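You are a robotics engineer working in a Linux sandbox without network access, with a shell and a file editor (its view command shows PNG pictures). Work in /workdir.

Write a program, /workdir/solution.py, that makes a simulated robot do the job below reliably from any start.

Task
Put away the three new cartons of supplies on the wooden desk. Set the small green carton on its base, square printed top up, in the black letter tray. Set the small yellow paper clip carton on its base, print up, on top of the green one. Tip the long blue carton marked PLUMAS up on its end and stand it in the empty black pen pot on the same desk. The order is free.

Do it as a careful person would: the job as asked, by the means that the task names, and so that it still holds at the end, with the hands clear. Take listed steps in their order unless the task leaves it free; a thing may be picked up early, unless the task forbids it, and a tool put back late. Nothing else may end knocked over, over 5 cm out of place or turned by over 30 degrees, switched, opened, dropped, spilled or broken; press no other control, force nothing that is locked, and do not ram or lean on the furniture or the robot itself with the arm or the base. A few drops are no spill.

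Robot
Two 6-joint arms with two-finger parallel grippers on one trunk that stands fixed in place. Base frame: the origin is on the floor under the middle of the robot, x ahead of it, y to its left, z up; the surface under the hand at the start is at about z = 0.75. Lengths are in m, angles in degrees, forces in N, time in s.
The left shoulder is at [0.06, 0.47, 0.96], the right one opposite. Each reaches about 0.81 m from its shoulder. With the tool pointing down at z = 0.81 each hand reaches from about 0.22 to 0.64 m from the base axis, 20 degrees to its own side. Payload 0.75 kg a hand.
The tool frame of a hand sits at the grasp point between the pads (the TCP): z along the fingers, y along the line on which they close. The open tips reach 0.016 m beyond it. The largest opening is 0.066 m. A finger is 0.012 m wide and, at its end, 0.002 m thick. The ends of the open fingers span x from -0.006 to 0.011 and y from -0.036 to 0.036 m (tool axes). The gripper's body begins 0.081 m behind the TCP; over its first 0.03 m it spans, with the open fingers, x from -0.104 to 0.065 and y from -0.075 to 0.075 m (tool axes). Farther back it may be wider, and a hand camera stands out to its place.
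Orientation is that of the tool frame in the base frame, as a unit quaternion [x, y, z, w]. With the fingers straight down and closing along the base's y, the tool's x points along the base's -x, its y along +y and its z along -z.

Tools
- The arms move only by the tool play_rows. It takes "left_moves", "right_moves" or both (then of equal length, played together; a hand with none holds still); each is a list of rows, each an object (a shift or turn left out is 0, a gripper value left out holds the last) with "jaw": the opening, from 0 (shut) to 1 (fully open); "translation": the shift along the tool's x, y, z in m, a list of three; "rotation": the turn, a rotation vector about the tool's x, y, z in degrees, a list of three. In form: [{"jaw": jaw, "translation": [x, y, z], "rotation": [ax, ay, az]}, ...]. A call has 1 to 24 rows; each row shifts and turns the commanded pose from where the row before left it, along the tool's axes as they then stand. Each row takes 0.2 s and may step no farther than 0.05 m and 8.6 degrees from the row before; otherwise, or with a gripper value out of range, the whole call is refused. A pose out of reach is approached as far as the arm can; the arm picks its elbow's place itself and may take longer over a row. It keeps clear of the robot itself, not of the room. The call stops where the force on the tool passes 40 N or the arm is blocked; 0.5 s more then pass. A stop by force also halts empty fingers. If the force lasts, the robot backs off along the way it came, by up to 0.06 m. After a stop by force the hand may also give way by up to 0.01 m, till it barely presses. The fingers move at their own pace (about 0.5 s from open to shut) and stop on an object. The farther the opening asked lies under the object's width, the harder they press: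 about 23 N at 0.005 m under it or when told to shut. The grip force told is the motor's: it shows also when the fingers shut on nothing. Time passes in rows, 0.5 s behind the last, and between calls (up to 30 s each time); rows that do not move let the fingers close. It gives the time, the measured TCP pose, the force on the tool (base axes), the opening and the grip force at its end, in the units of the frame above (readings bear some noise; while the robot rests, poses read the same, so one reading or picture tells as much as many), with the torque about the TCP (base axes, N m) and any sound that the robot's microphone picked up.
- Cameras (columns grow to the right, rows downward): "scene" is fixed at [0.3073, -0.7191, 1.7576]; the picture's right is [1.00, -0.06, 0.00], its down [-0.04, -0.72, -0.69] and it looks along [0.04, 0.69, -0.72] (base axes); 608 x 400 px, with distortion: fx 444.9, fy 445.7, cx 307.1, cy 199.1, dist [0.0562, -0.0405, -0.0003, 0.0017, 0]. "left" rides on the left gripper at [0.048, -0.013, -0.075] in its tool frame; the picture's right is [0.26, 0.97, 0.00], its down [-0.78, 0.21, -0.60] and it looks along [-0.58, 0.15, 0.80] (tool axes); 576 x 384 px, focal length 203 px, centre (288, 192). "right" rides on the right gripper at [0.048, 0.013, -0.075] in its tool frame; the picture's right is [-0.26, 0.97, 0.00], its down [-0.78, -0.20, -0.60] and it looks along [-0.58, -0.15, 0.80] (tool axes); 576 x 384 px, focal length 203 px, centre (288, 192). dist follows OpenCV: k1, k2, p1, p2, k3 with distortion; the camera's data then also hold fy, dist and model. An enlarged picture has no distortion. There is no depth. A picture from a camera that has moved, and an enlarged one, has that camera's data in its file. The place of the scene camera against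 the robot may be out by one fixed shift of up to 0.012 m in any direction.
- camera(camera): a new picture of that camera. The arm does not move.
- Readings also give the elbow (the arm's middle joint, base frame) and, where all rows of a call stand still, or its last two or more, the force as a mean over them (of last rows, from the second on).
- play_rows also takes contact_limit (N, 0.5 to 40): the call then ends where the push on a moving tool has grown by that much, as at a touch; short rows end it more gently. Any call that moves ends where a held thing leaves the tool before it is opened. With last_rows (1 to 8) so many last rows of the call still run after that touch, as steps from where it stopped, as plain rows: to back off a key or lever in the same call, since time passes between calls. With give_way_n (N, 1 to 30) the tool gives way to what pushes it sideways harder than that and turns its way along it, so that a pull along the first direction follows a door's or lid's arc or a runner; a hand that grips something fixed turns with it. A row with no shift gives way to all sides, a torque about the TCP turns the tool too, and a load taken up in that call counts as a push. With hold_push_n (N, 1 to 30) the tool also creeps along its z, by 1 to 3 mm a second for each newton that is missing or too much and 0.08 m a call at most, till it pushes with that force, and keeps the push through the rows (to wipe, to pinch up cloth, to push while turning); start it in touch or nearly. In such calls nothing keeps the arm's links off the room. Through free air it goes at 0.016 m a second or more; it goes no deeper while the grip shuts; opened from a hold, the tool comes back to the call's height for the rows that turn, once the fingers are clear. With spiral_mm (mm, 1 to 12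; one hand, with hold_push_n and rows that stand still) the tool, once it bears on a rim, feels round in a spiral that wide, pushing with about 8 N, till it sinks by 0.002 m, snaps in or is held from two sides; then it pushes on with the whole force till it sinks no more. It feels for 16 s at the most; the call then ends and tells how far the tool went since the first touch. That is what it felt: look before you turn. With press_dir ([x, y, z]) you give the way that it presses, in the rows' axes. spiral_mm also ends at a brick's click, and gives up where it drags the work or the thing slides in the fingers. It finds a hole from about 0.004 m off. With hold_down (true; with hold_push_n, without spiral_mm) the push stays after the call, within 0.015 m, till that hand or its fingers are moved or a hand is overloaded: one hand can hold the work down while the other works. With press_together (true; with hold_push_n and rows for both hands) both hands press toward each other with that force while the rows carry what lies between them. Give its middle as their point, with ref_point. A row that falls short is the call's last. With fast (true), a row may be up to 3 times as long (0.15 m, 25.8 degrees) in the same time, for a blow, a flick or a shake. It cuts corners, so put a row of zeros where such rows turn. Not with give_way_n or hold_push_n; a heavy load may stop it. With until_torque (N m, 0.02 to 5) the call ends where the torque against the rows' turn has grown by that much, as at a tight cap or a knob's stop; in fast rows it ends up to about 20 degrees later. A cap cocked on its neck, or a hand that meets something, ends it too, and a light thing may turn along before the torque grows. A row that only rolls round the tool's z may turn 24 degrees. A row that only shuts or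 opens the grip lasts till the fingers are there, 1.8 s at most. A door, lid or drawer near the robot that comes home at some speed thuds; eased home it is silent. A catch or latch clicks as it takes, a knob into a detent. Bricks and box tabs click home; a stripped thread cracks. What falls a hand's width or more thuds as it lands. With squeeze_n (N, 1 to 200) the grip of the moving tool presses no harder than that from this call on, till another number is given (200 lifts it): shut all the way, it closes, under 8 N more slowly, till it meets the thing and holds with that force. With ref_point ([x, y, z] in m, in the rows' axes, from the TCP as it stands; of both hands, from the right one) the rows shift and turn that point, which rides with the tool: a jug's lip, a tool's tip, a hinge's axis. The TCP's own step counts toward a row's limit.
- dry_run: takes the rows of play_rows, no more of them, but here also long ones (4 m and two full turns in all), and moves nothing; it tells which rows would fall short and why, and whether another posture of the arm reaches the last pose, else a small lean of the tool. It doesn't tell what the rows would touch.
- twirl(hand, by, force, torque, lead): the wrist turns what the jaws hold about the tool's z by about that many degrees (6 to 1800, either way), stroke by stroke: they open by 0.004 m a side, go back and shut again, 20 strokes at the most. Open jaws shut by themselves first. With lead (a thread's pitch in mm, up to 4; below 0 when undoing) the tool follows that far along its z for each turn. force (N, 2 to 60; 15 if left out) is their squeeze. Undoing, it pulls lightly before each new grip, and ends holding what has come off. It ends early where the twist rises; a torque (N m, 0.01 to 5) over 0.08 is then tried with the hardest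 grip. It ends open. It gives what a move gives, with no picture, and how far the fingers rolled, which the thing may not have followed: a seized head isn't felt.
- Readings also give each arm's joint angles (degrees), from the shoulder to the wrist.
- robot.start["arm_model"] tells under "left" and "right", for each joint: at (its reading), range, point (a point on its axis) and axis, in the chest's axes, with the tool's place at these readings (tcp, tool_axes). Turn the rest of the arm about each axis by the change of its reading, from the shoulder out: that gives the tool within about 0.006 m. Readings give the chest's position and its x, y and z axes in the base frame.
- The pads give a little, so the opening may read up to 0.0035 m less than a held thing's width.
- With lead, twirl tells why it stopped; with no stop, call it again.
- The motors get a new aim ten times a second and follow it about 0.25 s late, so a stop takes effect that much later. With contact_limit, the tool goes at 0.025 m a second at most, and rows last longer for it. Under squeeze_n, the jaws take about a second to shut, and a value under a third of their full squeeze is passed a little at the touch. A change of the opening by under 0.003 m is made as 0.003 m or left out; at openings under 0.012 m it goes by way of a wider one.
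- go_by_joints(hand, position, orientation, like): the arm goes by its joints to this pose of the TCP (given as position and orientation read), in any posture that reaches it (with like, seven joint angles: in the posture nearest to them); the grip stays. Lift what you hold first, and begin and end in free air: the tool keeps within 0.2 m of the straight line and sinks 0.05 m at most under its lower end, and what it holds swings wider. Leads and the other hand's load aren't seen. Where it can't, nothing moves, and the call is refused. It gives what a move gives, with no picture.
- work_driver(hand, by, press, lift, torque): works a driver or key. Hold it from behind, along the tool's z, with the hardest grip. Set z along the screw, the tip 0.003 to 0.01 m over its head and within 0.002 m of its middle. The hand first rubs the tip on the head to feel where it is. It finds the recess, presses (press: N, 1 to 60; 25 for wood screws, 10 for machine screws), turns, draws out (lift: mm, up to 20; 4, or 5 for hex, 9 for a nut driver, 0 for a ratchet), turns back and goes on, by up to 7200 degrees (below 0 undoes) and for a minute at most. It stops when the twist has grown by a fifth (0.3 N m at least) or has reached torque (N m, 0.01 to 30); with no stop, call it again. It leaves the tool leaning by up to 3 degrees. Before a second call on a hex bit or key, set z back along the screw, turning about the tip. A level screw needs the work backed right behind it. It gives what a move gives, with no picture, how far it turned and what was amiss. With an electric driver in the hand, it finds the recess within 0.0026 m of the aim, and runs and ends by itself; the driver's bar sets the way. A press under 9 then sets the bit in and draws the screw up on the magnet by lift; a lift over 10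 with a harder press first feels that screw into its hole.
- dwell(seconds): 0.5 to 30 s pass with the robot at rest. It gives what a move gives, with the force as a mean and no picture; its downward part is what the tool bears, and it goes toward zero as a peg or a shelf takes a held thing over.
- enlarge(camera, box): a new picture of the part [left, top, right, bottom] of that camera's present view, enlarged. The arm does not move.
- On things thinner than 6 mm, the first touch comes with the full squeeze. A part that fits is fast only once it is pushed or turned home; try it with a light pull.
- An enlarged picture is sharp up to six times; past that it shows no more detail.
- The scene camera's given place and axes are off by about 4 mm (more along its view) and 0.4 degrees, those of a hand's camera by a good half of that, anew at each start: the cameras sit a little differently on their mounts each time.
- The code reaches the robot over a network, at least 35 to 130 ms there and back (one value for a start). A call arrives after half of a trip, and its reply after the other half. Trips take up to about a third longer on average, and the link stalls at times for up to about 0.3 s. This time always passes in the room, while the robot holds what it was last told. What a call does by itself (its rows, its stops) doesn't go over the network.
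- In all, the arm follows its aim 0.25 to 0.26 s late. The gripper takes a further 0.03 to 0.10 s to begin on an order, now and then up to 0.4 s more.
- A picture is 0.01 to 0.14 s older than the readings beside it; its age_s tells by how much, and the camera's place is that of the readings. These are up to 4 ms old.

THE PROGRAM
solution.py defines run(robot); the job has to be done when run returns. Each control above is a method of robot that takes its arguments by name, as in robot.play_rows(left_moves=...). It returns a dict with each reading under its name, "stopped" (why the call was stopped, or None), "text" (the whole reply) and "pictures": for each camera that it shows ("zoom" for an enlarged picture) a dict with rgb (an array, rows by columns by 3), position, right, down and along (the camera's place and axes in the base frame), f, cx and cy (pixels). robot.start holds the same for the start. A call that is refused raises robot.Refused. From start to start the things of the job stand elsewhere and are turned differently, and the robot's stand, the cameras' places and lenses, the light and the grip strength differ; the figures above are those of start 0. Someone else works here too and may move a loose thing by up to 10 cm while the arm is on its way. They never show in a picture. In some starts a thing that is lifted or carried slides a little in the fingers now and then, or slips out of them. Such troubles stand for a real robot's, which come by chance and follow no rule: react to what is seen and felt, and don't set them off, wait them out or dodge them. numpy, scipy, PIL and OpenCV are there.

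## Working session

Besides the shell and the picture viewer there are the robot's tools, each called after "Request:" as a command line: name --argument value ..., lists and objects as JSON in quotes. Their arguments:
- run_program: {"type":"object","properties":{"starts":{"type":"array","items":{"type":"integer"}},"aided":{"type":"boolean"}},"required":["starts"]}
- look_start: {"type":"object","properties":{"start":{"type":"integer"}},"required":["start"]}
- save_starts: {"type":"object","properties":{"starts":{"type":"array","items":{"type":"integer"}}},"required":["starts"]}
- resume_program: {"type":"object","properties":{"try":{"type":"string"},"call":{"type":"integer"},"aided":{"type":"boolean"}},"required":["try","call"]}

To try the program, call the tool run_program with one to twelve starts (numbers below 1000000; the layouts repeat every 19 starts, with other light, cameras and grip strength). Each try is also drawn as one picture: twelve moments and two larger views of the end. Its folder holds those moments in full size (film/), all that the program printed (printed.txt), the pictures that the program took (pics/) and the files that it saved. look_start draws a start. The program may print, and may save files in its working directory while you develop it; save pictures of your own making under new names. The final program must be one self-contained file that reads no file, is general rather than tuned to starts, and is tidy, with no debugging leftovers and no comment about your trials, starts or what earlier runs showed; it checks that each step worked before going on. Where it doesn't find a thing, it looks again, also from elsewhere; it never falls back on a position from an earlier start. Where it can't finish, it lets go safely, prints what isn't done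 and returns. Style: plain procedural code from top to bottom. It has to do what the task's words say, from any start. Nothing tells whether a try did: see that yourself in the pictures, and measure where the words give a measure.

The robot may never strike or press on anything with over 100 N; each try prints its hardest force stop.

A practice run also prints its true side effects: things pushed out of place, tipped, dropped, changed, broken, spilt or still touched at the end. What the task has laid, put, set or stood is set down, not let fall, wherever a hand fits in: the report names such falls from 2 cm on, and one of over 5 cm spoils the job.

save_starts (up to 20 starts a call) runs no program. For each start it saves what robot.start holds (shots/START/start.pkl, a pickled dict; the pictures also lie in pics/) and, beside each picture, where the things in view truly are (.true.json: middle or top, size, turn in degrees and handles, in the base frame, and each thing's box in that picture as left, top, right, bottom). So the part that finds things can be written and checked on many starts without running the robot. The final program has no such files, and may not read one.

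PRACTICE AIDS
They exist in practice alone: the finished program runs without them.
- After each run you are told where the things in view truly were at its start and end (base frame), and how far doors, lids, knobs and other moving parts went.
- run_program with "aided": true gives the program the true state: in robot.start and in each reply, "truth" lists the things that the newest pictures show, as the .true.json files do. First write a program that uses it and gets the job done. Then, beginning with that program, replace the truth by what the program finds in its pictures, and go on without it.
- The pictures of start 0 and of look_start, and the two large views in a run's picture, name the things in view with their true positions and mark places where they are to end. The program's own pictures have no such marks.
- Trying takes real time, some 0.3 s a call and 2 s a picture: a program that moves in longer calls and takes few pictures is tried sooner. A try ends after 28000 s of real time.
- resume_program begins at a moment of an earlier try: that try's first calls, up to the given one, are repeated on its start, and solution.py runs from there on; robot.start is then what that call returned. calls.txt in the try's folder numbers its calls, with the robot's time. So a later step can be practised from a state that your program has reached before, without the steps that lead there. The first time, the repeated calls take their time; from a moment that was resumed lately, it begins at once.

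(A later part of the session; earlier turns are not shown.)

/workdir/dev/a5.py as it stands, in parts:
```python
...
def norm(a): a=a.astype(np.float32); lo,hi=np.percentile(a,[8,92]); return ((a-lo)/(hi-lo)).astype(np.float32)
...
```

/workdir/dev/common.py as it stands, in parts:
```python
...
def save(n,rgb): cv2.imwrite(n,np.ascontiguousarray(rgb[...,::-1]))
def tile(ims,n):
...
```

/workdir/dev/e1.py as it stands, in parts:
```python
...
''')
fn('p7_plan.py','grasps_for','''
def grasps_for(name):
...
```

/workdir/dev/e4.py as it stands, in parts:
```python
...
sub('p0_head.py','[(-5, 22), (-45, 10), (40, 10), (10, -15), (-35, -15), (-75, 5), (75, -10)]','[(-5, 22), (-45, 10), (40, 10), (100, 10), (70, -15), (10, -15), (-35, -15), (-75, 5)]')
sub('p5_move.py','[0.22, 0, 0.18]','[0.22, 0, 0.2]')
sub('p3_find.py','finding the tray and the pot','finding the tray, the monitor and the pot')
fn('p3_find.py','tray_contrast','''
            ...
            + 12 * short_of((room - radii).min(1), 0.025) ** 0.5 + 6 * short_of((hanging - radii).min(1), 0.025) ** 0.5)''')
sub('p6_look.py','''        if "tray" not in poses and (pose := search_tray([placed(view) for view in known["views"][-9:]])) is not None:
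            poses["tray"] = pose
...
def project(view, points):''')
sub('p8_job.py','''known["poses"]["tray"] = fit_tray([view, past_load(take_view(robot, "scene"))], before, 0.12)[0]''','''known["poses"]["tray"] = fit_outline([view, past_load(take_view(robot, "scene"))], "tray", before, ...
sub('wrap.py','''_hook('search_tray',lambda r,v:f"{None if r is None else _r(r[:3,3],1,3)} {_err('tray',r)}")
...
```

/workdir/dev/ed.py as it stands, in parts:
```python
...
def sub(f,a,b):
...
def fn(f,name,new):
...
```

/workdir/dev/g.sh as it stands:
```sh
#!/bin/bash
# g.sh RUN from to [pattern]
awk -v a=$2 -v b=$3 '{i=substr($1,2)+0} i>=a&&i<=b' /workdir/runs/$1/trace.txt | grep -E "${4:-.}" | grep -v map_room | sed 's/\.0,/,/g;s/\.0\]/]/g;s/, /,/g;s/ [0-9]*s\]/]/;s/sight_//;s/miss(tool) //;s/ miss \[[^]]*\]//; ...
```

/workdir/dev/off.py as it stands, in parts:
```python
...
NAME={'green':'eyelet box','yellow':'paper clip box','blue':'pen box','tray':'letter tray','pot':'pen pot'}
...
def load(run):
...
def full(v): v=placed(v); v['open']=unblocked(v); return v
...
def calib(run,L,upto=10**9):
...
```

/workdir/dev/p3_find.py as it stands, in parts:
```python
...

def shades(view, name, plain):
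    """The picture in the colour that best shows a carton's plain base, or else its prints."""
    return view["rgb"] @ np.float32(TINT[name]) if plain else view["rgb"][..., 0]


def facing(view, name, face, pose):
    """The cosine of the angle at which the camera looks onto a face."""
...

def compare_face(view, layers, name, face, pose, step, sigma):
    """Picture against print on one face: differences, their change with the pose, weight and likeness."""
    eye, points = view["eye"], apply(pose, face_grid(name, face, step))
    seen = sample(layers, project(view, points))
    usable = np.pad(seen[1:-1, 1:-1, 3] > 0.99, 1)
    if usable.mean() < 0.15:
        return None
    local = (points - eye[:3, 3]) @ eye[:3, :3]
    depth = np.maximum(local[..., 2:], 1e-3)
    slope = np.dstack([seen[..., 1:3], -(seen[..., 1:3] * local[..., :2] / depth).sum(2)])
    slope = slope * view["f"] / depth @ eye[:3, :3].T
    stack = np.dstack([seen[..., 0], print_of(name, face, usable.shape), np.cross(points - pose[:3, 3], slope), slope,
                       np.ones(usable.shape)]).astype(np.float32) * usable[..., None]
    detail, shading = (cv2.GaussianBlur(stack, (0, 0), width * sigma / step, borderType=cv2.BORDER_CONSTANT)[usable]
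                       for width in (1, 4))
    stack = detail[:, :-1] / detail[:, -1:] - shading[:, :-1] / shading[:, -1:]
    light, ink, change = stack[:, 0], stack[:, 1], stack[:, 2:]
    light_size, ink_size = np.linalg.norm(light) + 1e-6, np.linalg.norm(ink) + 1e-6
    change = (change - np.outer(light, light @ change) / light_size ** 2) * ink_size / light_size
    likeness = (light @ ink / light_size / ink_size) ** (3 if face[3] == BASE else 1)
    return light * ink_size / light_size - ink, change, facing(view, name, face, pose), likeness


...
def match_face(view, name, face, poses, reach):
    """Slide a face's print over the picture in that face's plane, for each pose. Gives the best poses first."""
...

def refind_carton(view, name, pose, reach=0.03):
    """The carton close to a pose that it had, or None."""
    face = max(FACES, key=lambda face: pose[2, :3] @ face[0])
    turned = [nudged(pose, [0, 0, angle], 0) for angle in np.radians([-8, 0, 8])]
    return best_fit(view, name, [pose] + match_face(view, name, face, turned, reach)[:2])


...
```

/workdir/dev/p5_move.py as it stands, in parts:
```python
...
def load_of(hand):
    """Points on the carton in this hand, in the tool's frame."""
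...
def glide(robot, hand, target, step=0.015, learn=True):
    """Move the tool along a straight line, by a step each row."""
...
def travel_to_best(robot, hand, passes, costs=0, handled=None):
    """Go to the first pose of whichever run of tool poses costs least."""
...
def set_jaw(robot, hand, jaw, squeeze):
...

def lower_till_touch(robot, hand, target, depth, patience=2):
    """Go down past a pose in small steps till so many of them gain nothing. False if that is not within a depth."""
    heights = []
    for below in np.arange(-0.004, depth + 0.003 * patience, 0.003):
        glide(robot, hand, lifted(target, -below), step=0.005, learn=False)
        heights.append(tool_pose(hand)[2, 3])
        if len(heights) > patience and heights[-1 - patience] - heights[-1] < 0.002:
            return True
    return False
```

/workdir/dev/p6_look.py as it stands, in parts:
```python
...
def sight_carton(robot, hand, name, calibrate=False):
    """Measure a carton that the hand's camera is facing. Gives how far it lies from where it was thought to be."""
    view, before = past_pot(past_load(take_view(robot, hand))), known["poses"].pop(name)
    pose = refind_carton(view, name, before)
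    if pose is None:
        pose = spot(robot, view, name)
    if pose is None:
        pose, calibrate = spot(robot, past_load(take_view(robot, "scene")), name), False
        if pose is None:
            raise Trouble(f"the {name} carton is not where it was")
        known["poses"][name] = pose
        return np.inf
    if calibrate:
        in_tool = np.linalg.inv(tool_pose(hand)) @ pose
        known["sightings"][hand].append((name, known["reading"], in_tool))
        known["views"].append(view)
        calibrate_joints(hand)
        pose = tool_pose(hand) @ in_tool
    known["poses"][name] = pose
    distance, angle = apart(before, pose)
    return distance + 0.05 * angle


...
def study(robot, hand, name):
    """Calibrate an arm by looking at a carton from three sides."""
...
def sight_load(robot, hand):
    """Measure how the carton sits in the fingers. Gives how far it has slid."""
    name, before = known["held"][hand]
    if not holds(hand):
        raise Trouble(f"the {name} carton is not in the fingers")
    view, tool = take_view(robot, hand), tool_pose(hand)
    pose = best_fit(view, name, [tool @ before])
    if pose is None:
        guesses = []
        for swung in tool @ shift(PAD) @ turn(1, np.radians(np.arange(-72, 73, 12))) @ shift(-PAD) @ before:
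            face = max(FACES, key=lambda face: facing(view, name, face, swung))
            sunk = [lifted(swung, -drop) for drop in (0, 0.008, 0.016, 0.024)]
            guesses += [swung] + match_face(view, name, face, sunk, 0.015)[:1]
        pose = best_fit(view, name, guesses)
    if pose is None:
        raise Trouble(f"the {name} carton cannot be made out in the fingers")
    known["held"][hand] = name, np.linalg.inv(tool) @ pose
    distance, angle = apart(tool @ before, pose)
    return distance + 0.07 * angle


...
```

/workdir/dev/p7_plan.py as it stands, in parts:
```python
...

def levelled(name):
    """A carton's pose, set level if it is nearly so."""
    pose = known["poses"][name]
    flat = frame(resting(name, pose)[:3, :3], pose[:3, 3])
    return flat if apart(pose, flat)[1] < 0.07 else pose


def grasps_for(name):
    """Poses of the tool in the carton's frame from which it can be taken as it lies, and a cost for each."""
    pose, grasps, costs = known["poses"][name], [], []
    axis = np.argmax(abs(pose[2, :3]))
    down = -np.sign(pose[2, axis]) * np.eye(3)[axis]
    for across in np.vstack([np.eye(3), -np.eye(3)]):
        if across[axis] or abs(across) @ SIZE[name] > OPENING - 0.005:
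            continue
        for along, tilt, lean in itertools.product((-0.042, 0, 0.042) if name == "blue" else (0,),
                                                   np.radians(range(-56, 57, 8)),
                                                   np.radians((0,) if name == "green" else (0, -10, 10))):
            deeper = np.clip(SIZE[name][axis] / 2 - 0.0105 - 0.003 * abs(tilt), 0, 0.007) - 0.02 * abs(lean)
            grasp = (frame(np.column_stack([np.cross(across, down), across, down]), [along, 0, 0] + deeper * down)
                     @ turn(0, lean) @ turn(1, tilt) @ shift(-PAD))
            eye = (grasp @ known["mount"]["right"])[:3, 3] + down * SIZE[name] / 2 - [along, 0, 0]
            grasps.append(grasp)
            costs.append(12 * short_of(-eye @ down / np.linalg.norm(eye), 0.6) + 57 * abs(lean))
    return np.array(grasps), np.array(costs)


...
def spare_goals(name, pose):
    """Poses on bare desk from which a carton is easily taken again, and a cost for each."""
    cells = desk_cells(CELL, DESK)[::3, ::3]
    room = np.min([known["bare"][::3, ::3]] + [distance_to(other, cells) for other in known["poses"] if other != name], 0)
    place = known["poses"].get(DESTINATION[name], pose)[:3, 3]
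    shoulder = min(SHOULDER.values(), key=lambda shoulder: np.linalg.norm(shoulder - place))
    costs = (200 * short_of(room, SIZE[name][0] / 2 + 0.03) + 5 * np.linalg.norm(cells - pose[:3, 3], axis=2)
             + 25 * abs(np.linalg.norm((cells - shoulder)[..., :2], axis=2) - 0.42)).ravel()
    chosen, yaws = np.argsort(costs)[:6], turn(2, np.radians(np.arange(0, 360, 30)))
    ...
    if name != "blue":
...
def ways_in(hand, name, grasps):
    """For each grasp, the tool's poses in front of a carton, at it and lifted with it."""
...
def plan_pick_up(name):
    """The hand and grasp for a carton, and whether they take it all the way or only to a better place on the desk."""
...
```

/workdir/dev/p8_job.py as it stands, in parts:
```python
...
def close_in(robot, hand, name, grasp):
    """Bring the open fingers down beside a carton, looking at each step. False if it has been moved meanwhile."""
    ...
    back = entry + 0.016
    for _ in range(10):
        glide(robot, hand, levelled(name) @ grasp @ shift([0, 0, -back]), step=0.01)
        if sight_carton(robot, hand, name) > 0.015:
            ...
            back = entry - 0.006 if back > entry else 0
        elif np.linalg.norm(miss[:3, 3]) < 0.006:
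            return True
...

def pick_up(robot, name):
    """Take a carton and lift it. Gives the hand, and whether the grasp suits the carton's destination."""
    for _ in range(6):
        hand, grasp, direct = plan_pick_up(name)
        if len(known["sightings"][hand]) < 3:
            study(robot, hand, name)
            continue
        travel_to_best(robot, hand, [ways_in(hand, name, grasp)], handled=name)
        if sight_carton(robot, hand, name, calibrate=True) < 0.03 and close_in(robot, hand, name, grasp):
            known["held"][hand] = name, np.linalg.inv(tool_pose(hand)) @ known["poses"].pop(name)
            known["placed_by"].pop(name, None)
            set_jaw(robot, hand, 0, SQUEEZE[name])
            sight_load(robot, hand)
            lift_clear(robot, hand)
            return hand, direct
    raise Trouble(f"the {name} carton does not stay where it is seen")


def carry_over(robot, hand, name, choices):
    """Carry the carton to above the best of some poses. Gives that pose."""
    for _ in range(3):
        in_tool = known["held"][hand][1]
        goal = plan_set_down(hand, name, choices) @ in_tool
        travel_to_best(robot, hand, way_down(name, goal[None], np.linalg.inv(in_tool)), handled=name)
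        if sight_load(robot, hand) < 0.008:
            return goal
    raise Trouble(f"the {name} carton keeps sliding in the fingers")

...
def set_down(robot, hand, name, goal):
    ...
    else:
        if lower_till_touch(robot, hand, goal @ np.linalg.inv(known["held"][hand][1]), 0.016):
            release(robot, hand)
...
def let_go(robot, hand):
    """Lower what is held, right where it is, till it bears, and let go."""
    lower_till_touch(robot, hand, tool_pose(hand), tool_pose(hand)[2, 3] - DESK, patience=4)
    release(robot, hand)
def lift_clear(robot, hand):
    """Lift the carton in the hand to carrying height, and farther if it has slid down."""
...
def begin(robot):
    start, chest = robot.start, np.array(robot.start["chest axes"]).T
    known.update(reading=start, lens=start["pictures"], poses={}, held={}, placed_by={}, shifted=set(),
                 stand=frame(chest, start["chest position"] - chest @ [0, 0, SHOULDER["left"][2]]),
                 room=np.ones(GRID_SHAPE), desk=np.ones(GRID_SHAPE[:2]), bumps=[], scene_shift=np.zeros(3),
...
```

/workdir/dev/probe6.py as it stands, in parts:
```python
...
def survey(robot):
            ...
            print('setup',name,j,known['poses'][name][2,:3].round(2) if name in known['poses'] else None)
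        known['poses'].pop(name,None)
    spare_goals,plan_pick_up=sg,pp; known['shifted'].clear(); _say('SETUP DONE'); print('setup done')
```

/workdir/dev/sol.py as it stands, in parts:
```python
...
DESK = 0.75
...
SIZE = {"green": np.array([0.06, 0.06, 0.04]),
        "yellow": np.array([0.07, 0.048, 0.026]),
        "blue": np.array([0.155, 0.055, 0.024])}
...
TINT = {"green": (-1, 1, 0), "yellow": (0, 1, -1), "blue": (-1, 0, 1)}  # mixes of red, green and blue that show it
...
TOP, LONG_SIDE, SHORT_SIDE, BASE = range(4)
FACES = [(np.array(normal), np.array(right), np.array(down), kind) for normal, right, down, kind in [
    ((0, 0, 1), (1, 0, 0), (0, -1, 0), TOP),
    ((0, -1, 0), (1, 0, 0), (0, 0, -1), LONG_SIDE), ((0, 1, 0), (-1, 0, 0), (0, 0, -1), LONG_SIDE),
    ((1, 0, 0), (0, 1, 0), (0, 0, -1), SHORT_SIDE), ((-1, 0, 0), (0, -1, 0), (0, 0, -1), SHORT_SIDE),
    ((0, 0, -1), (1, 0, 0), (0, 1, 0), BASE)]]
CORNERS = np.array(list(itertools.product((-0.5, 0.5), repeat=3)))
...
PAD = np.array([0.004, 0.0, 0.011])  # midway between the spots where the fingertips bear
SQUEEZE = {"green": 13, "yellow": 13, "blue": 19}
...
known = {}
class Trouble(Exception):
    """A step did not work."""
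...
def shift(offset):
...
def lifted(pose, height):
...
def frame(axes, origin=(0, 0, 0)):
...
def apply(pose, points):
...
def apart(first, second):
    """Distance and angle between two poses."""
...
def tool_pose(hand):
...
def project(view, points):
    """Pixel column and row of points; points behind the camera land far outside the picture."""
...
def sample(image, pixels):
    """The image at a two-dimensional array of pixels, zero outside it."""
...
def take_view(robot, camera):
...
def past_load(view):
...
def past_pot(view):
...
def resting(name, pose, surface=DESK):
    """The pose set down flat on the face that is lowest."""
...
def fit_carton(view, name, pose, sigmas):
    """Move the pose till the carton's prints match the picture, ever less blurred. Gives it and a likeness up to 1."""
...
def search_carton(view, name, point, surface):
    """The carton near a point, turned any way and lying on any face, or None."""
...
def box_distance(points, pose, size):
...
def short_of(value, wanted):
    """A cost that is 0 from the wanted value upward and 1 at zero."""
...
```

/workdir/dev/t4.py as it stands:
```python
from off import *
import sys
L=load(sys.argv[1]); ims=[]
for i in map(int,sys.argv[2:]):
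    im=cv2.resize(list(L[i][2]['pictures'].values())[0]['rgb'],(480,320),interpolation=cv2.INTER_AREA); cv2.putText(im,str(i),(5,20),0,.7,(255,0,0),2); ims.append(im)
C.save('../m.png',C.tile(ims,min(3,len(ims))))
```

View /workdir/runs/013_start7/film.png

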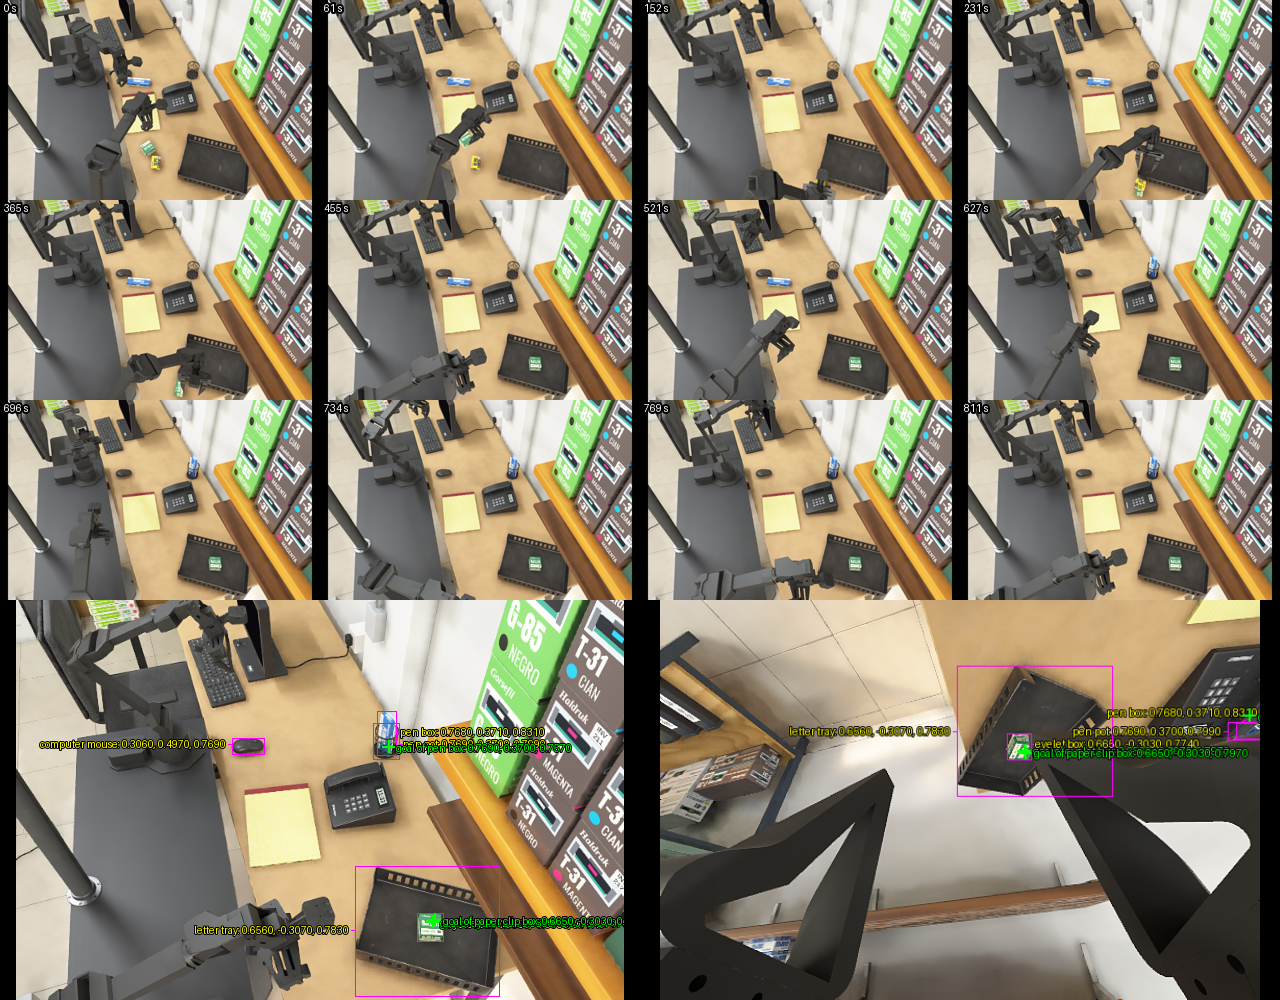

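```bash
cd /workdir/dev && ./g.sh 013_start0 188 212 | head -22; echo; ./g.sh 013_start7 68 75; echo;  ./g.sh 013_start16 62 90 | head -24; python3 t4.py 013_start7 75; cp ../m.png ../m1.png; python3 t4.py 013_start16 66 68 70 72 74 76
```

```text
[188] spot scene green -  lk 0.88 
[188] spot left green -  lk 0.88 
[188] spot right green -  lk 0.88 
[189] travel left [45,-29,99,0,101,-0] at [0.21,0.32,1.16] 
[190] travel right [45,-29,99,0,101,-0] at [0.22,-0.32,1.16] 
[194] spot scene green [0.345,-0.068,0.77] err [9,-6,0] yaw 0.3 lk 0.9 
[194] plan_move green cost 2.7 right z [0,-0.28,-0.96] x [0,-0.96,0.28] 
[196] travel right [61,23,101,-14,44,-134] at [0.32,-0.08,0.85] 
[197] carton right green moved 9.7 lk 0.99 tilt 1.0 z 0.7697 err [7,2,-0] yaw -0.8
[198] glide [0.1,-2.1,0.1] dz -0.0 ang 0.4 F [-7,-12,5] 
[199] carton right green moved 2.8 lk 0.98 tilt 1.7 z 0.7699 err [8,2,-0] yaw -0.8 
[200] glide [1.4,-2,-1.6] dz 2.0 ang 0.6 F [-7,-10,6] 
[201] carton right green moved 0.6 lk 0.98 tilt 1.8 z 0.7704 err [8,2,0] yaw -0.8 
[202] glide [2.5,-0.8,-2.7] dz 3.3 ang 0.6 F [-6,-9,7] 
[203] carton right green moved 0.7 lk 0.98 tilt 1.5 z 0.7701 err [8,2,0] yaw -0.7 
[204] glide [5.9,-3.8,-8.5] dz 9.8 ang 1.8 F [-5,-6,15] 
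[205] carton right green moved 1.8 lk 0.98 tilt 1.6 z 0.7703 err [8,3,0] yaw -0.3 
[206] glide [-0.6,-0.6,0.9] dz -1.0 ang 0.3 F [8,13,-7] 
[207] carton right green moved 1.5 lk 0.98 tilt 1.6 z 0.7700 err [8,2,0] yaw -0.9 
[208] glide [6.8,-3.4,-8.8] dz 10.3 ang 2.3 F [-6,-5,19] 
[209] carton right green moved 3.4 lk 0.98 tilt 1.4 z 0.7701 err [9,2,0] yaw -0.7 
[210] glide [0.1,0.1,-0] dz 0.0 ang 0.5 F [8,14,-7] 

[68] load slid 0.1 lk 0.98 w 47.3 F 12.3 pad [-0.2,-0.2,-1.7] tilt 1.1 err [3,1,1] yaw -0.9 
[70] travel right [22,-4,148,43,-29,-27] at [0.43,-0.39,0.92] 
[71] load slid 44.5 lk 0.97 w 48.1 F 10.9 pad [-19.1,-0.1,-0.6] tilt 19.7 err [3,0,-0] yaw 3.0 
[72] travel right [-7,3,120,49,55,-96] at [0.44,-0.39,0.94] 
[73] load slid 0.3 lk 0.97 w 48.1 F 10.9 pad [-19.2,-0.1,-0.5] tilt 0.1 err [3,-0,1] yaw -33.5 
[74] glide [-6.8,-4.7,-5.4] dz 8.3 ang 1.5 F [5,0,14] 
[75] load TROUBLE the yellow carton cannot be made out in the fingers

[62] travel right [16,33,101,50,70,-132] at [0.4,-0.22,0.84] 
[63] carton right green moved 7.5 lk 0.83 tilt 0.9 z 0.7803 err [-14,4,0] yaw 65.4
[64] glide [1.2,0,0.1] dz -0.9 ang 0.1 F [5,-0,4] 
[65] carton right green moved 0.7 lk 0.8 tilt 1.0 z 0.7804 err [-14,4,0] yaw 78.9 
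[66] glide [0.3,0.7,0.4] dz -0.5 ang 0.3 F [2,-1,6] 
[68] spot right green -  lk 0.09 (1.1s)
[70] spot scene green [0.372,-0.151,0.78] err [-5,9,0] yaw -60.2 lk 0.93 
[70] carton right green moved inf lk 0.93 tilt 0.0 z 0.7800 err [-5,9,0] yaw -60.2 (2.3s)
[71] glide [-0.6,0.9,-0.5] dz 0.8 ang 0.4 F [-3,1,-9] 
[71] plan_move green cost 25.5 right z [0.67,0,0.74] x [0.74,0,-0.67] 
[72] travel right [17,34,98,50,71,-130] at [0.41,-0.21,0.84] 
[73] carton right green moved 12.1 lk 0.84 tilt 0.9 z 0.7799 err [-15,3,-0] yaw 70.2
[74] glide [1.8,0.2,0.3] dz -1.5 ang 0.4 F [15,4,-8] 
[75] carton right green moved 1.1 lk 0.81 tilt 0.7 z 0.7807 err [-14,3,1] yaw 68.9 
[76] glide [1.1,1.2,1.1] dz -1.6 ang 0.5 F [1,-1,5] 
[78] spot right green -  lk 0.07 (1.1s)
[80] spot scene green [0.372,-0.151,0.78] err [-5,9,0] yaw 66.8 lk 0.93 (1.0s)
[80] carton right green moved inf lk 0.93 tilt 0.0 z 0.7800 err [-5,9,0] yaw 66.8 (2.3s)
[81] glide [-1.1,-0.9,-0.7] dz 1.3 ang 0.3 F [-2,1,-9] 
[81] plan_move green cost 25.5 right z [0.67,0,0.74] x [0.74,0,-0.67] 
[82] travel right [17,34,98,50,71,-130] at [0.41,-0.21,0.84] 
[83] carton right green moved 12.6 lk 0.84 tilt 0.7 z 0.7798 err [-15,3,-0] yaw 70.9
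[84] glide [1.6,-0.3,-0.4] dz -0.9 ang 0.3 F [16,3,-8] 
[85] carton right green moved 1.4 lk 0.81 tilt 0.8 z 0.7806 err [-14,3,1] yaw 85.1 Traceback (most recent call last):
  File "/workdir/dev/t4.py", line 5, in <module>
    im=cv2.resize(list(L[i][2]['pictures'].values())[0]['rgb'],(480,320),interpolation=cv2.INTER_AREA); cv2.putText(im,str(i),(5,20),0,.7,(255,0,0),2); ims.append(im)
                  ~~~~~~~~~~~~~~~~~~~~~~~~~~~~~~~~~~^^^
IndexError: list index out of range
```

```bash
cd /workdir/dev && cat > pics.py <<'E'
from off import *
import sys
ims=[]
for a in sys.argv[1:]:
    if '_' in a: L=pickle.load(open(f'/workdir/runs/{a}/log.pkl','rb')); continue
    i=int(a)
    while isinstance(L[i][2],str) or not L[i][2]['pictures']: i-=1
    im=cv2.resize(cv2.imdecode(list(L[i][2]['pictures'].values())[0]['rgb'],1),(390,260),interpolation=cv2.INTER_AREA); cv2.putText(im,str(i),(5,20),0,.7,(255,0,0),2); ims.append(im)
C.save('../m.png',C.tile(ims,min(4,len(ims))))
E
python3 - <<'E'
import pickle
L=pickle.load(open('/workdir/runs/013_start16/log.pkl','rb')); print([(i,L[i][0],list(L[i][2]['pictures'])) for i in range(62,71)])
E
./g.sh 013_start16 440 452 'carton|plan|spot|travel'; python3 pics.py 013_start0 205 013_start7 75 013_start16 65 67
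```

```text
[(62, 'play_rows', []), (63, 'camera', ['right']), (64, 'play_rows', []), (65, 'camera', ['right']), (66, 'play_rows', []), (67, 'camera', ['right']), (68, 'enlarge', ['zoom']), (69, 'camera', ['scene']), (70, 'enlarge', ['zoom'])]
[441] carton right yellow moved 1.3 lk 0.94 tilt 3.0 z 0.7832 err [-13,3,-2] yaw 137.9 
[443] carton right yellow moved 4.5 lk 0.94 tilt 2.8 z 0.7833 err [-14,5,-2] yaw -160.2 
[445] carton right yellow moved 7.3 lk 0.95 tilt 5.8 z 0.7857 err [-15,6,1] yaw -110.6 
```

View /workdir/m.png

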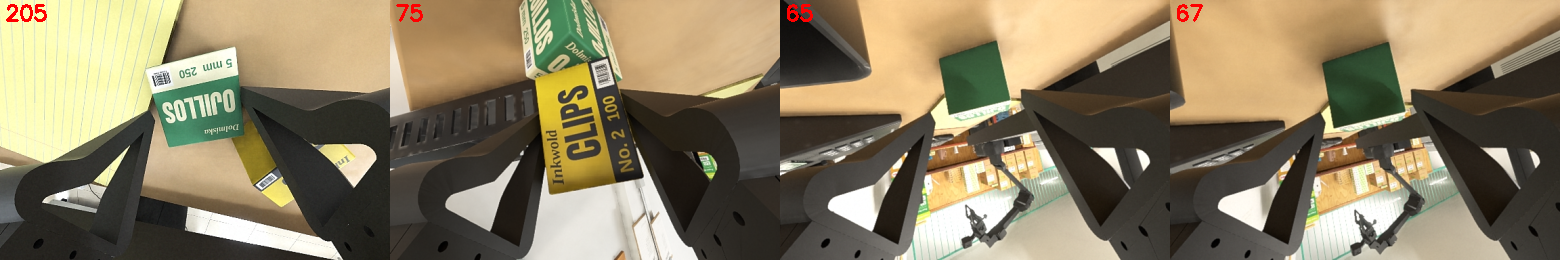

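```bash
cd /workdir/dev && cat > t21.py <<'E'
from off import *
import sys
sh=S.shades
def sh2(v,n,p): return v['rgb']@np.float32(TINT[n])*250/(v['rgb'].sum(2)+40) if p else v['rgb'][...,0]
ims=[]
for run,name,idx in (('013_start16','green',(63,65,67)),('013_start16','yellow',(441,443,445,447)),('013_start12','yellow',range(125,146)),('013_start0','blue',range(172,183)),('013_start0','blue',range(395,418))):
    L=load(run); V=calib(run,L); P=None
    for i,n,v in V:
        if i not in idx or (n!='camera' and v['camera']!='scene') or (n=='camera' and v['camera']=='scene'): continue
        v=full(v); t=v['truth'][NAME[name]]; o=f"{run[4:]} {name} {i} {v['camera']} tilt {t['tilt']}"
        if sample(v['open'],project(v,np.array(t['centre']))[None,None])<.5 or t['centre'][2]>.8: continue
        for f in (sh2,sh):
            S.shades=f; p=search_carton(v,name,np.array(t['centre']),DESK)
            if p is not None: P=p
            if P is None: o+=' | none'; continue
            q,lk=fit_carton(v,name,P,(.0035,.002,.001,.001)); o+=f" | {p is not None} {lk:.2f} {((q[:3,3]-t['centre'])*1000).round()} {np.degrees(np.arccos(abs(q[2,:3]).max().clip(0,1))):.1f}"
        print(o)
E
python3 t21.py; python3 pics.py 013_start16 441 443 445 447
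```

```text
start16 green 63 right tilt 90 | none | none
start16 green 65 right tilt 90 | none | none
start16 green 67 right tilt 90 | none | none
start16 yellow 441 right tilt 90 | True 0.94 [-13.   3.  -2.] 3.0 | True 0.94 [-13.   3.  -2.] 3.0
start16 yellow 443 right tilt 90 | True 0.94 [-18.   7.  -1.] 6.7 | True 0.94 [-18.   7.  -1.] 6.7
start16 yellow 445 right tilt 90 | True 0.84 [-11.   0. -22.] 6.5 | True 0.84 [-11.   0. -22.] 6.5
start16 yellow 447 right tilt 90 | True 0.85 [-11.  -0. -20.] 6.3 | True 0.85 [-11.  -0. -20.] 6.3
start12 yellow 143 left tilt 180 | True 0.94 [8. 2. 1.] 0.9 | True 0.86 [9. 2. 1.] 0.5
start0 blue 181 left tilt 180 | none | none
start0 blue 396 left tilt 180 | none | none
start0 blue 398 scene tilt 180 | True 0.88 [8. 7. 0.] 0.0 | True 0.88 [8. 7. 0.] 0.0
start0 blue 401 left tilt 180 | True 0.97 [-0.  7. -1.] 0.1 | True 0.97 [-1.  7. -1.] 0.2
start0 blue 403 left tilt 180 | True 0.98 [ 1.  7. -1.] 0.2 | True 0.97 [ 0.  7. -1.] 0.1
start0 blue 405 left tilt 180 | True 0.98 [ 1.  7. -1.] 0.1 | True 0.97 [ 1.  7. -1.] 0.1
start0 blue 407 left tilt 180 | True 0.98 [ 1.  7. -1.] 0.1 | True 0.97 [ 1.  7. -1.] 0.1
start0 blue 409 left tilt 180 | True 0.98 [ 1.  7. -0.] 0.1 | True 0.96 [ 1.  7. -0.] 0.1
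start0 blue 411 left tilt 180 | True 0.98 [ 2.  7. -2.] 0.4 | True 0.96 [ 2.  7. -2.] 0.4
```

View /workdir/m.png

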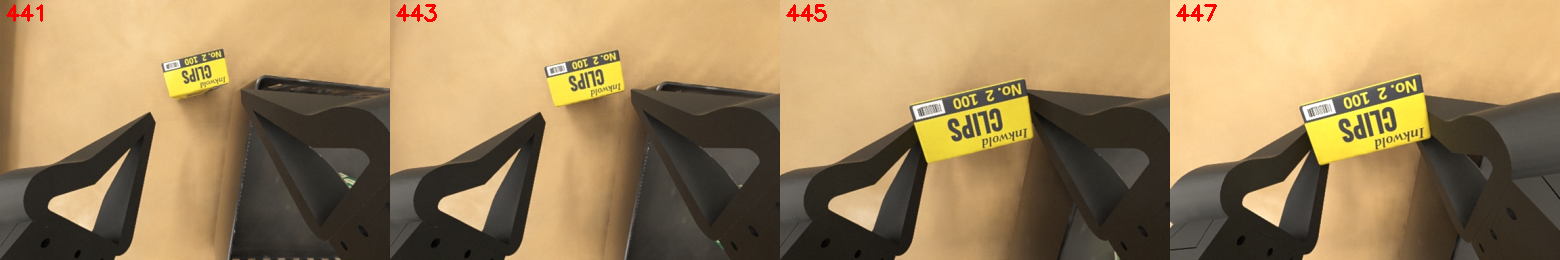

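```bash
cd /workdir/dev && for r in "155 157" "228 230" "326 332" "398 400"; do ./g.sh 013_start16 $r | grep -v TROUBLE | cut -c1-110; echo; done; ./g.sh 013_start16 236 330 'plan_move|travel right|touch|load' | tail -22; ./g.sh 013_start7 222 227 | cut -c1-110
```

```text
[155] travel right [28,5,144,-51,-37,26] at [0.36,-0.21,0.9] 
[156] load slid 0.6 lk 0.97 w 47.3 F 12.5 pad [18.9,-0.1,-2.5] tilt 1.3 err [-14,-2,1] yaw -81.8 
[157] STOP play_rows stopped in row 12 (right hand): the force on the tool passed its limit at 40 N (the readi

[228] glide [-0.8,0.3,2.6] dz -2.7 ang 0.2 F [-26,-3,-1] 
[229] carton left blue moved 9.8 lk 0.95 tilt 2.0 z 0.8287 err [2,3,2] yaw 15.9 
[230] STOP play_rows stopped in row 9 (left hand): the force on the tool passed its limit at 40 N (the reading

[326] glide [-8,-0.5,-20.6] dz 21.7 ang 1.8 F [-5,-5,13] 
[327] glide [-9.4,-1.1,-21.4] dz 23.1 ang 1.8 F [-14,-6,15] 
[328] glide [-10.2,-0.5,-21.2] dz 23.4 ang 1.5 F [-8,-5,15] 
[329] glide [-9.6,-1.4,-21.7] dz 23.5 ang 2.1 F [-13,-8,18] 
[330] glide [-10.3,-0.9,-24.5] dz 26.2 ang 1.9 F [-14,-11,26] 
[331] glide [-9.9,-1.1,-28.3] dz 29.2 ang 2.1 F [-15,-15,31] 
[332] STOP play_rows stopped in row 8 (right hand): the force on the tool passed its limit at 40 N (the readin

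[399] load slid 5.6 lk 0.94 w 47.7 F 12.5 pad [10,0.5,-2.2] tilt 6.6 err [-15,8,2] yaw -65.4 
[400] STOP play_rows stopped in row 10 (right hand): the held thing left the tool; the commanded pose is now t

[238] travel right [5,-37,106,-0,90,0] at [0.28,-0.45,1.16] 
[242] plan_move green cost 3.7 right z [0.77,0,-0.64] x [-0.64,0,-0.77] 
[244] travel right [65,52,58,-31,96,-50] at [0.35,-0.08,0.84] 
[253] load slid 4.8 lk 0.97 w 58.7 F 10.3 pad [12.1,-0.2,-4.3] tilt 0.5 err [-12,-1,2] yaw -63.2 
[255] load slid 71.8 lk 0.86 w 59.1 F 12.4 pad [-17.5,0.8,-19.4] tilt 28.2 err [-11,-2,-0] yaw 0.1 
[257] load slid 0.1 lk 0.86 w 59.1 F 11.6 pad [-17.5,0.8,-19.4] tilt 28.5 err [-12,-2,0] yaw 0.9 
[259] travel right [37,58,61,-75,93,119] at [0.59,-0.31,0.88] 
[260] load slid 4.8 lk 0.88 w 59.1 F 11.9 pad [-18.5,0.9,-20.1] tilt 2.4 err [-13,-6,8] yaw -1.5 
[265] load slid 0.2 lk 0.88 w 59.1 F 11.5 pad [-18.5,0.9,-20.1] tilt 1.7 err [-13,-6,8] yaw -1.7 
[266] travel right [34,58,60,-68,100,120] at [0.56,-0.34,0.88] 
[267] load slid 1.1 lk 0.88 w 59.1 F 12.3 pad [-18.4,0.9,-20] tilt 0.6 err [-14,-5,7] yaw -0.1 
[272] load slid 0.7 lk 0.87 w 59.1 F 11.9 pad [-18.3,0.9,-20] tilt 3.1 err [-14,-6,7] yaw -0.2 
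[276] travel right [-13,58,60,77,84,-119] at [0.64,-0.4,0.88] 
[277] load slid 4.3 lk 0.82 w 59.1 F 11.7 pad [-17.5,0.8,-19.4] tilt 2.7 err [-13,-1,6] yaw 0.2 
[282] load slid 0.5 lk 0.81 w 59.1 F 11.1 pad [-17.6,0.8,-19.4] tilt 2.1 err [-13,-1,6] yaw 0.2 
[284] load slid 0.2 lk 0.82 w 59.1 F 12.1 pad [-17.7,0.8,-19.4] tilt 2.9 err [-14,0,6] yaw 0.9 
[286] travel right [37,11,102,-9,59,-141] at [0.41,-0.24,0.95] 
[287] load slid 4.1 lk 0.87 w 59.1 F 12.0 pad [-18.2,0.9,-19.9] tilt 2.5 err [-16,-1,0] yaw -12.8 
[290] load slid 145.4 lk 0.97 w 58.7 F 11.3 pad [0.2,17.4,-17.1] tilt 44.4 err [-15,-4,1] yaw 85.9 
[292] load slid 0.1 lk 0.97 w 58.7 F 11.7 pad [0.3,17.4,-17.1] tilt 43.8 err [-15,-4,1] yaw 85.9 
[294] load slid 0.0 lk 0.97 w 58.7 F 11.2 pad [0.3,17.5,-17.1] tilt 43.7 err [-16,-4,1] yaw 85.4 
[296] travel right [23,17,108,38,62,-114] at [0.37,-0.22,0.91] 
[223] spot scene green -  lk 0.22 (1.0s)
[224] spot left green [0.461,-0.476,0.78] err [21,-92,0] yaw -97.8 lk 0.83 (1.1s)
[224] plan_move green cost 6.2 right z [0.77,0,-0.64] x [-0.64,0,-0.77] 
[226] STOP play_rows stopped in row 16 (right hand): the force on the tool passed its limit at 45 N (the readi
[227] travel TROUBLE the right arm was stopped: stopped in row 16 (right hand): the force on the tool passed i
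```

```bash
cd /workdir/dev && python3 - <<'E'
from ed import *
fn('p3_find.py','shades','''
def shades(view, name, plain):
    """The picture in the colour that best shows a carton's plain base, or else its prints."""
    rgb = view["rgb"]
    return rgb @ np.float32(TINT[name]) * 250 / (rgb.sum(2) + 40) if plain else rgb[..., 0]
''')
fn('p7_plan.py','levelled','''
def levelled(name):
    """A carton's pose, set level about its upper face if it is as nearly so as that face can tell."""
    pose = known["poses"][name]
    normal, _, _, kind = upper_face(pose)
    top = shift(normal * SIZE[name] / 2)
    flat = frame(resting(name, pose)[:3, :3], (pose @ top)[:3, 3]) @ np.linalg.inv(top)
    return flat if apart(pose, flat)[1] < (0.07 if kind == TOP else 0.15) else pose
''')
sub('p3_find.py','def compare_face(','''def upper_face(pose):
    return max(FACES, key=lambda face: pose[2, :3] @ face[0])


def compare_face(''')
sub('p3_find.py','''    face = max(FACES, key=lambda face: pose[2, :3] @ face[0])
    turned''','''    turned''')
sub('p3_find.py','match_face(view, name, face, turned, reach)','match_face(view, name, upper_face(pose), turned, 0.03)')
sub('p3_find.py','def refind_carton(view, name, pose, reach=0.03):','def refind_carton(view, name, pose):')
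sub('p6_look.py','''    view, before = past_pot(past_load(take_view(robot, hand))), known["poses"].pop(name)
    pose = refind_carton(view, name, before)''','''    view, before = past_pot(past_load(take_view(robot, hand))), levelled(name)
    pose = refind_carton(view, name, known["poses"].pop(name))''')
sub('p6_look.py','''    distance, angle = apart(before, pose)
    return distance + 0.05 * angle''','''    distance, angle = apart(before, levelled(name))
    return distance + 0.05 * angle''')
sub('p6_look.py','''            sunk = [lifted(swung, -drop) for drop in (0, 0.008, 0.016, 0.024)]
            guesses += [swung] + match_face(view, name, face, sunk, 0.015)[:1]''','''            sunk = swung @ shift(np.outer(np.arange(-0.03, 0.021, 0.01), face[0]))
            guesses += [swung] + match_face(view, name, face, sunk, 0.03)[:1]''')
sub('p6_look.py','''    if pose is None:
        guesses = []
''','''    if pose is None or apart(pose, tool @ before)[0] > 0.015:
        guesses = [] if pose is None else [pose]
''')
sub('p7_plan.py','''            costs.append(12 * short_of(-eye @ down / np.linalg.norm(eye), 0.6) + 57 * abs(lean))''','''            tries = sum(short_of(np.dot(apart(grasp, tried), [10, 1]), 0.8) for tried in known["tried"][name])
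            costs.append(12 * short_of(-eye @ down / np.linalg.norm(eye), 0.6) + 57 * abs(lean) + 8 * max(tries - 1, 0))''')
sub('p8_job.py','placed_by={}, shifted=set(),','placed_by={}, shifted=set(),\n                 tried={name: [] for name in SIZE},')
fn('p8_job.py','pick_up','''
def pick_up(robot, name):
    """Take a carton and lift it. Gives the hand, and whether the grasp suits the carton's destination."""
    for _ in range(7):
        hand, grasp, direct = plan_pick_up(name)
        if len(known["sightings"][hand]) < 3:
            study(robot, hand, name)
            continue
        travel_to_best(robot, hand, [ways_in(hand, name, grasp)], handled=name)
        if sight_carton(robot, hand, name, calibrate=True) > 0.03:
            continue
        known["tried"][name].append(grasp)
        if close_in(robot, hand, name, grasp):
            known["held"][hand] = name, np.linalg.inv(tool_pose(hand)) @ known["poses"].pop(name)
            known["placed_by"].pop(name, None)
            set_jaw(robot, hand, 0, SQUEEZE[name])
            sight_load(robot, hand)
            lift_clear(robot, hand)
            in_tool = known["held"][hand][1]
            if box_distance(PAD, in_tool, SIZE[name]) < -0.004:
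                return hand, direct
            # It hangs by its edge, so it is put back and taken anew.
            pose = tool_pose(hand) @ in_tool
            glide(robot, hand, lifted(tool_pose(hand), DESK + 0.02 - apply(pose, CORNERS * SIZE[name])[:, 2].min()))
            let_go(robot, hand)
    raise Trouble(f"the {name} carton cannot be got into a safe grip")
''')
sub('p8_job.py','''            pose = tool_pose(hand) @ in_tool
            glide(robot, hand, lifted(tool_pose(hand), DESK + 0.02 - apply(pose, CORNERS * SIZE[name])[:, 2].min()))
''','''            lowest = apply(tool_pose(hand), load_of(hand))[:, 2].min()
            glide(robot, hand, lifted(tool_pose(hand), DESK + 0.012 - lowest), step=0.01)
''')
sub('p8_job.py','''            in_tool = known["held"][hand][1]
            if box_distance(PAD, in_tool, SIZE[name]) < -0.004:''','''            if box_distance(PAD, known["held"][hand][1], SIZE[name]) < -0.004:''')
sub('p8_job.py','''    for _ in range(10):
        glide(robot, hand, levelled''','''    for count in range(10):
        glide(robot, hand, levelled''')
sub('p8_job.py','np.linalg.norm(miss[:3, 3]) < 0.006:','np.linalg.norm(miss[:3, 3]) < (0.006 if count < 4 else 0.012):')
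fn('p5_move.py','lower_till_touch','''
def lower_till_touch(robot, hand, target, depth, patience=2):
    """Go down past a pose in small steps till so many of them gain little. False if that is not within a depth."""
    heights = []
    for below in np.arange(-0.004, depth + 0.003 * patience, 0.003):
        glide(robot, hand, lifted(target, -below), step=0.005, learn=False)
        heights.append(tool_pose(hand)[2, 3] - target[2, 3])
        if len(heights) > patience and heights[-1 - patience] - heights[-1] < 0.001 * patience:
            return True
        if heights[-1] + below > 0.012:
            return True
    return False
''')
sub('p8_job.py','patience=4','patience=3')
sub('p7_plan.py','''    costs = (200 * short_of(room, SIZE[name][0] / 2 + 0.03) + 5 * np.linalg.norm(cells - pose[:3, 3], axis=2)
             + 25''','''    costs = (200 * short_of(room, SIZE[name][0] / 2 + 0.03) + 10 * short_of(room, 0.15)
             + 5 * np.linalg.norm(cells - pose[:3, 3], axis=2)
             + 25''')
sub('probe6.py',"        known['poses'].pop(name,None)\n","")
E
python3 build.py wrap.py probe6.py
```

```text
(no output)
```

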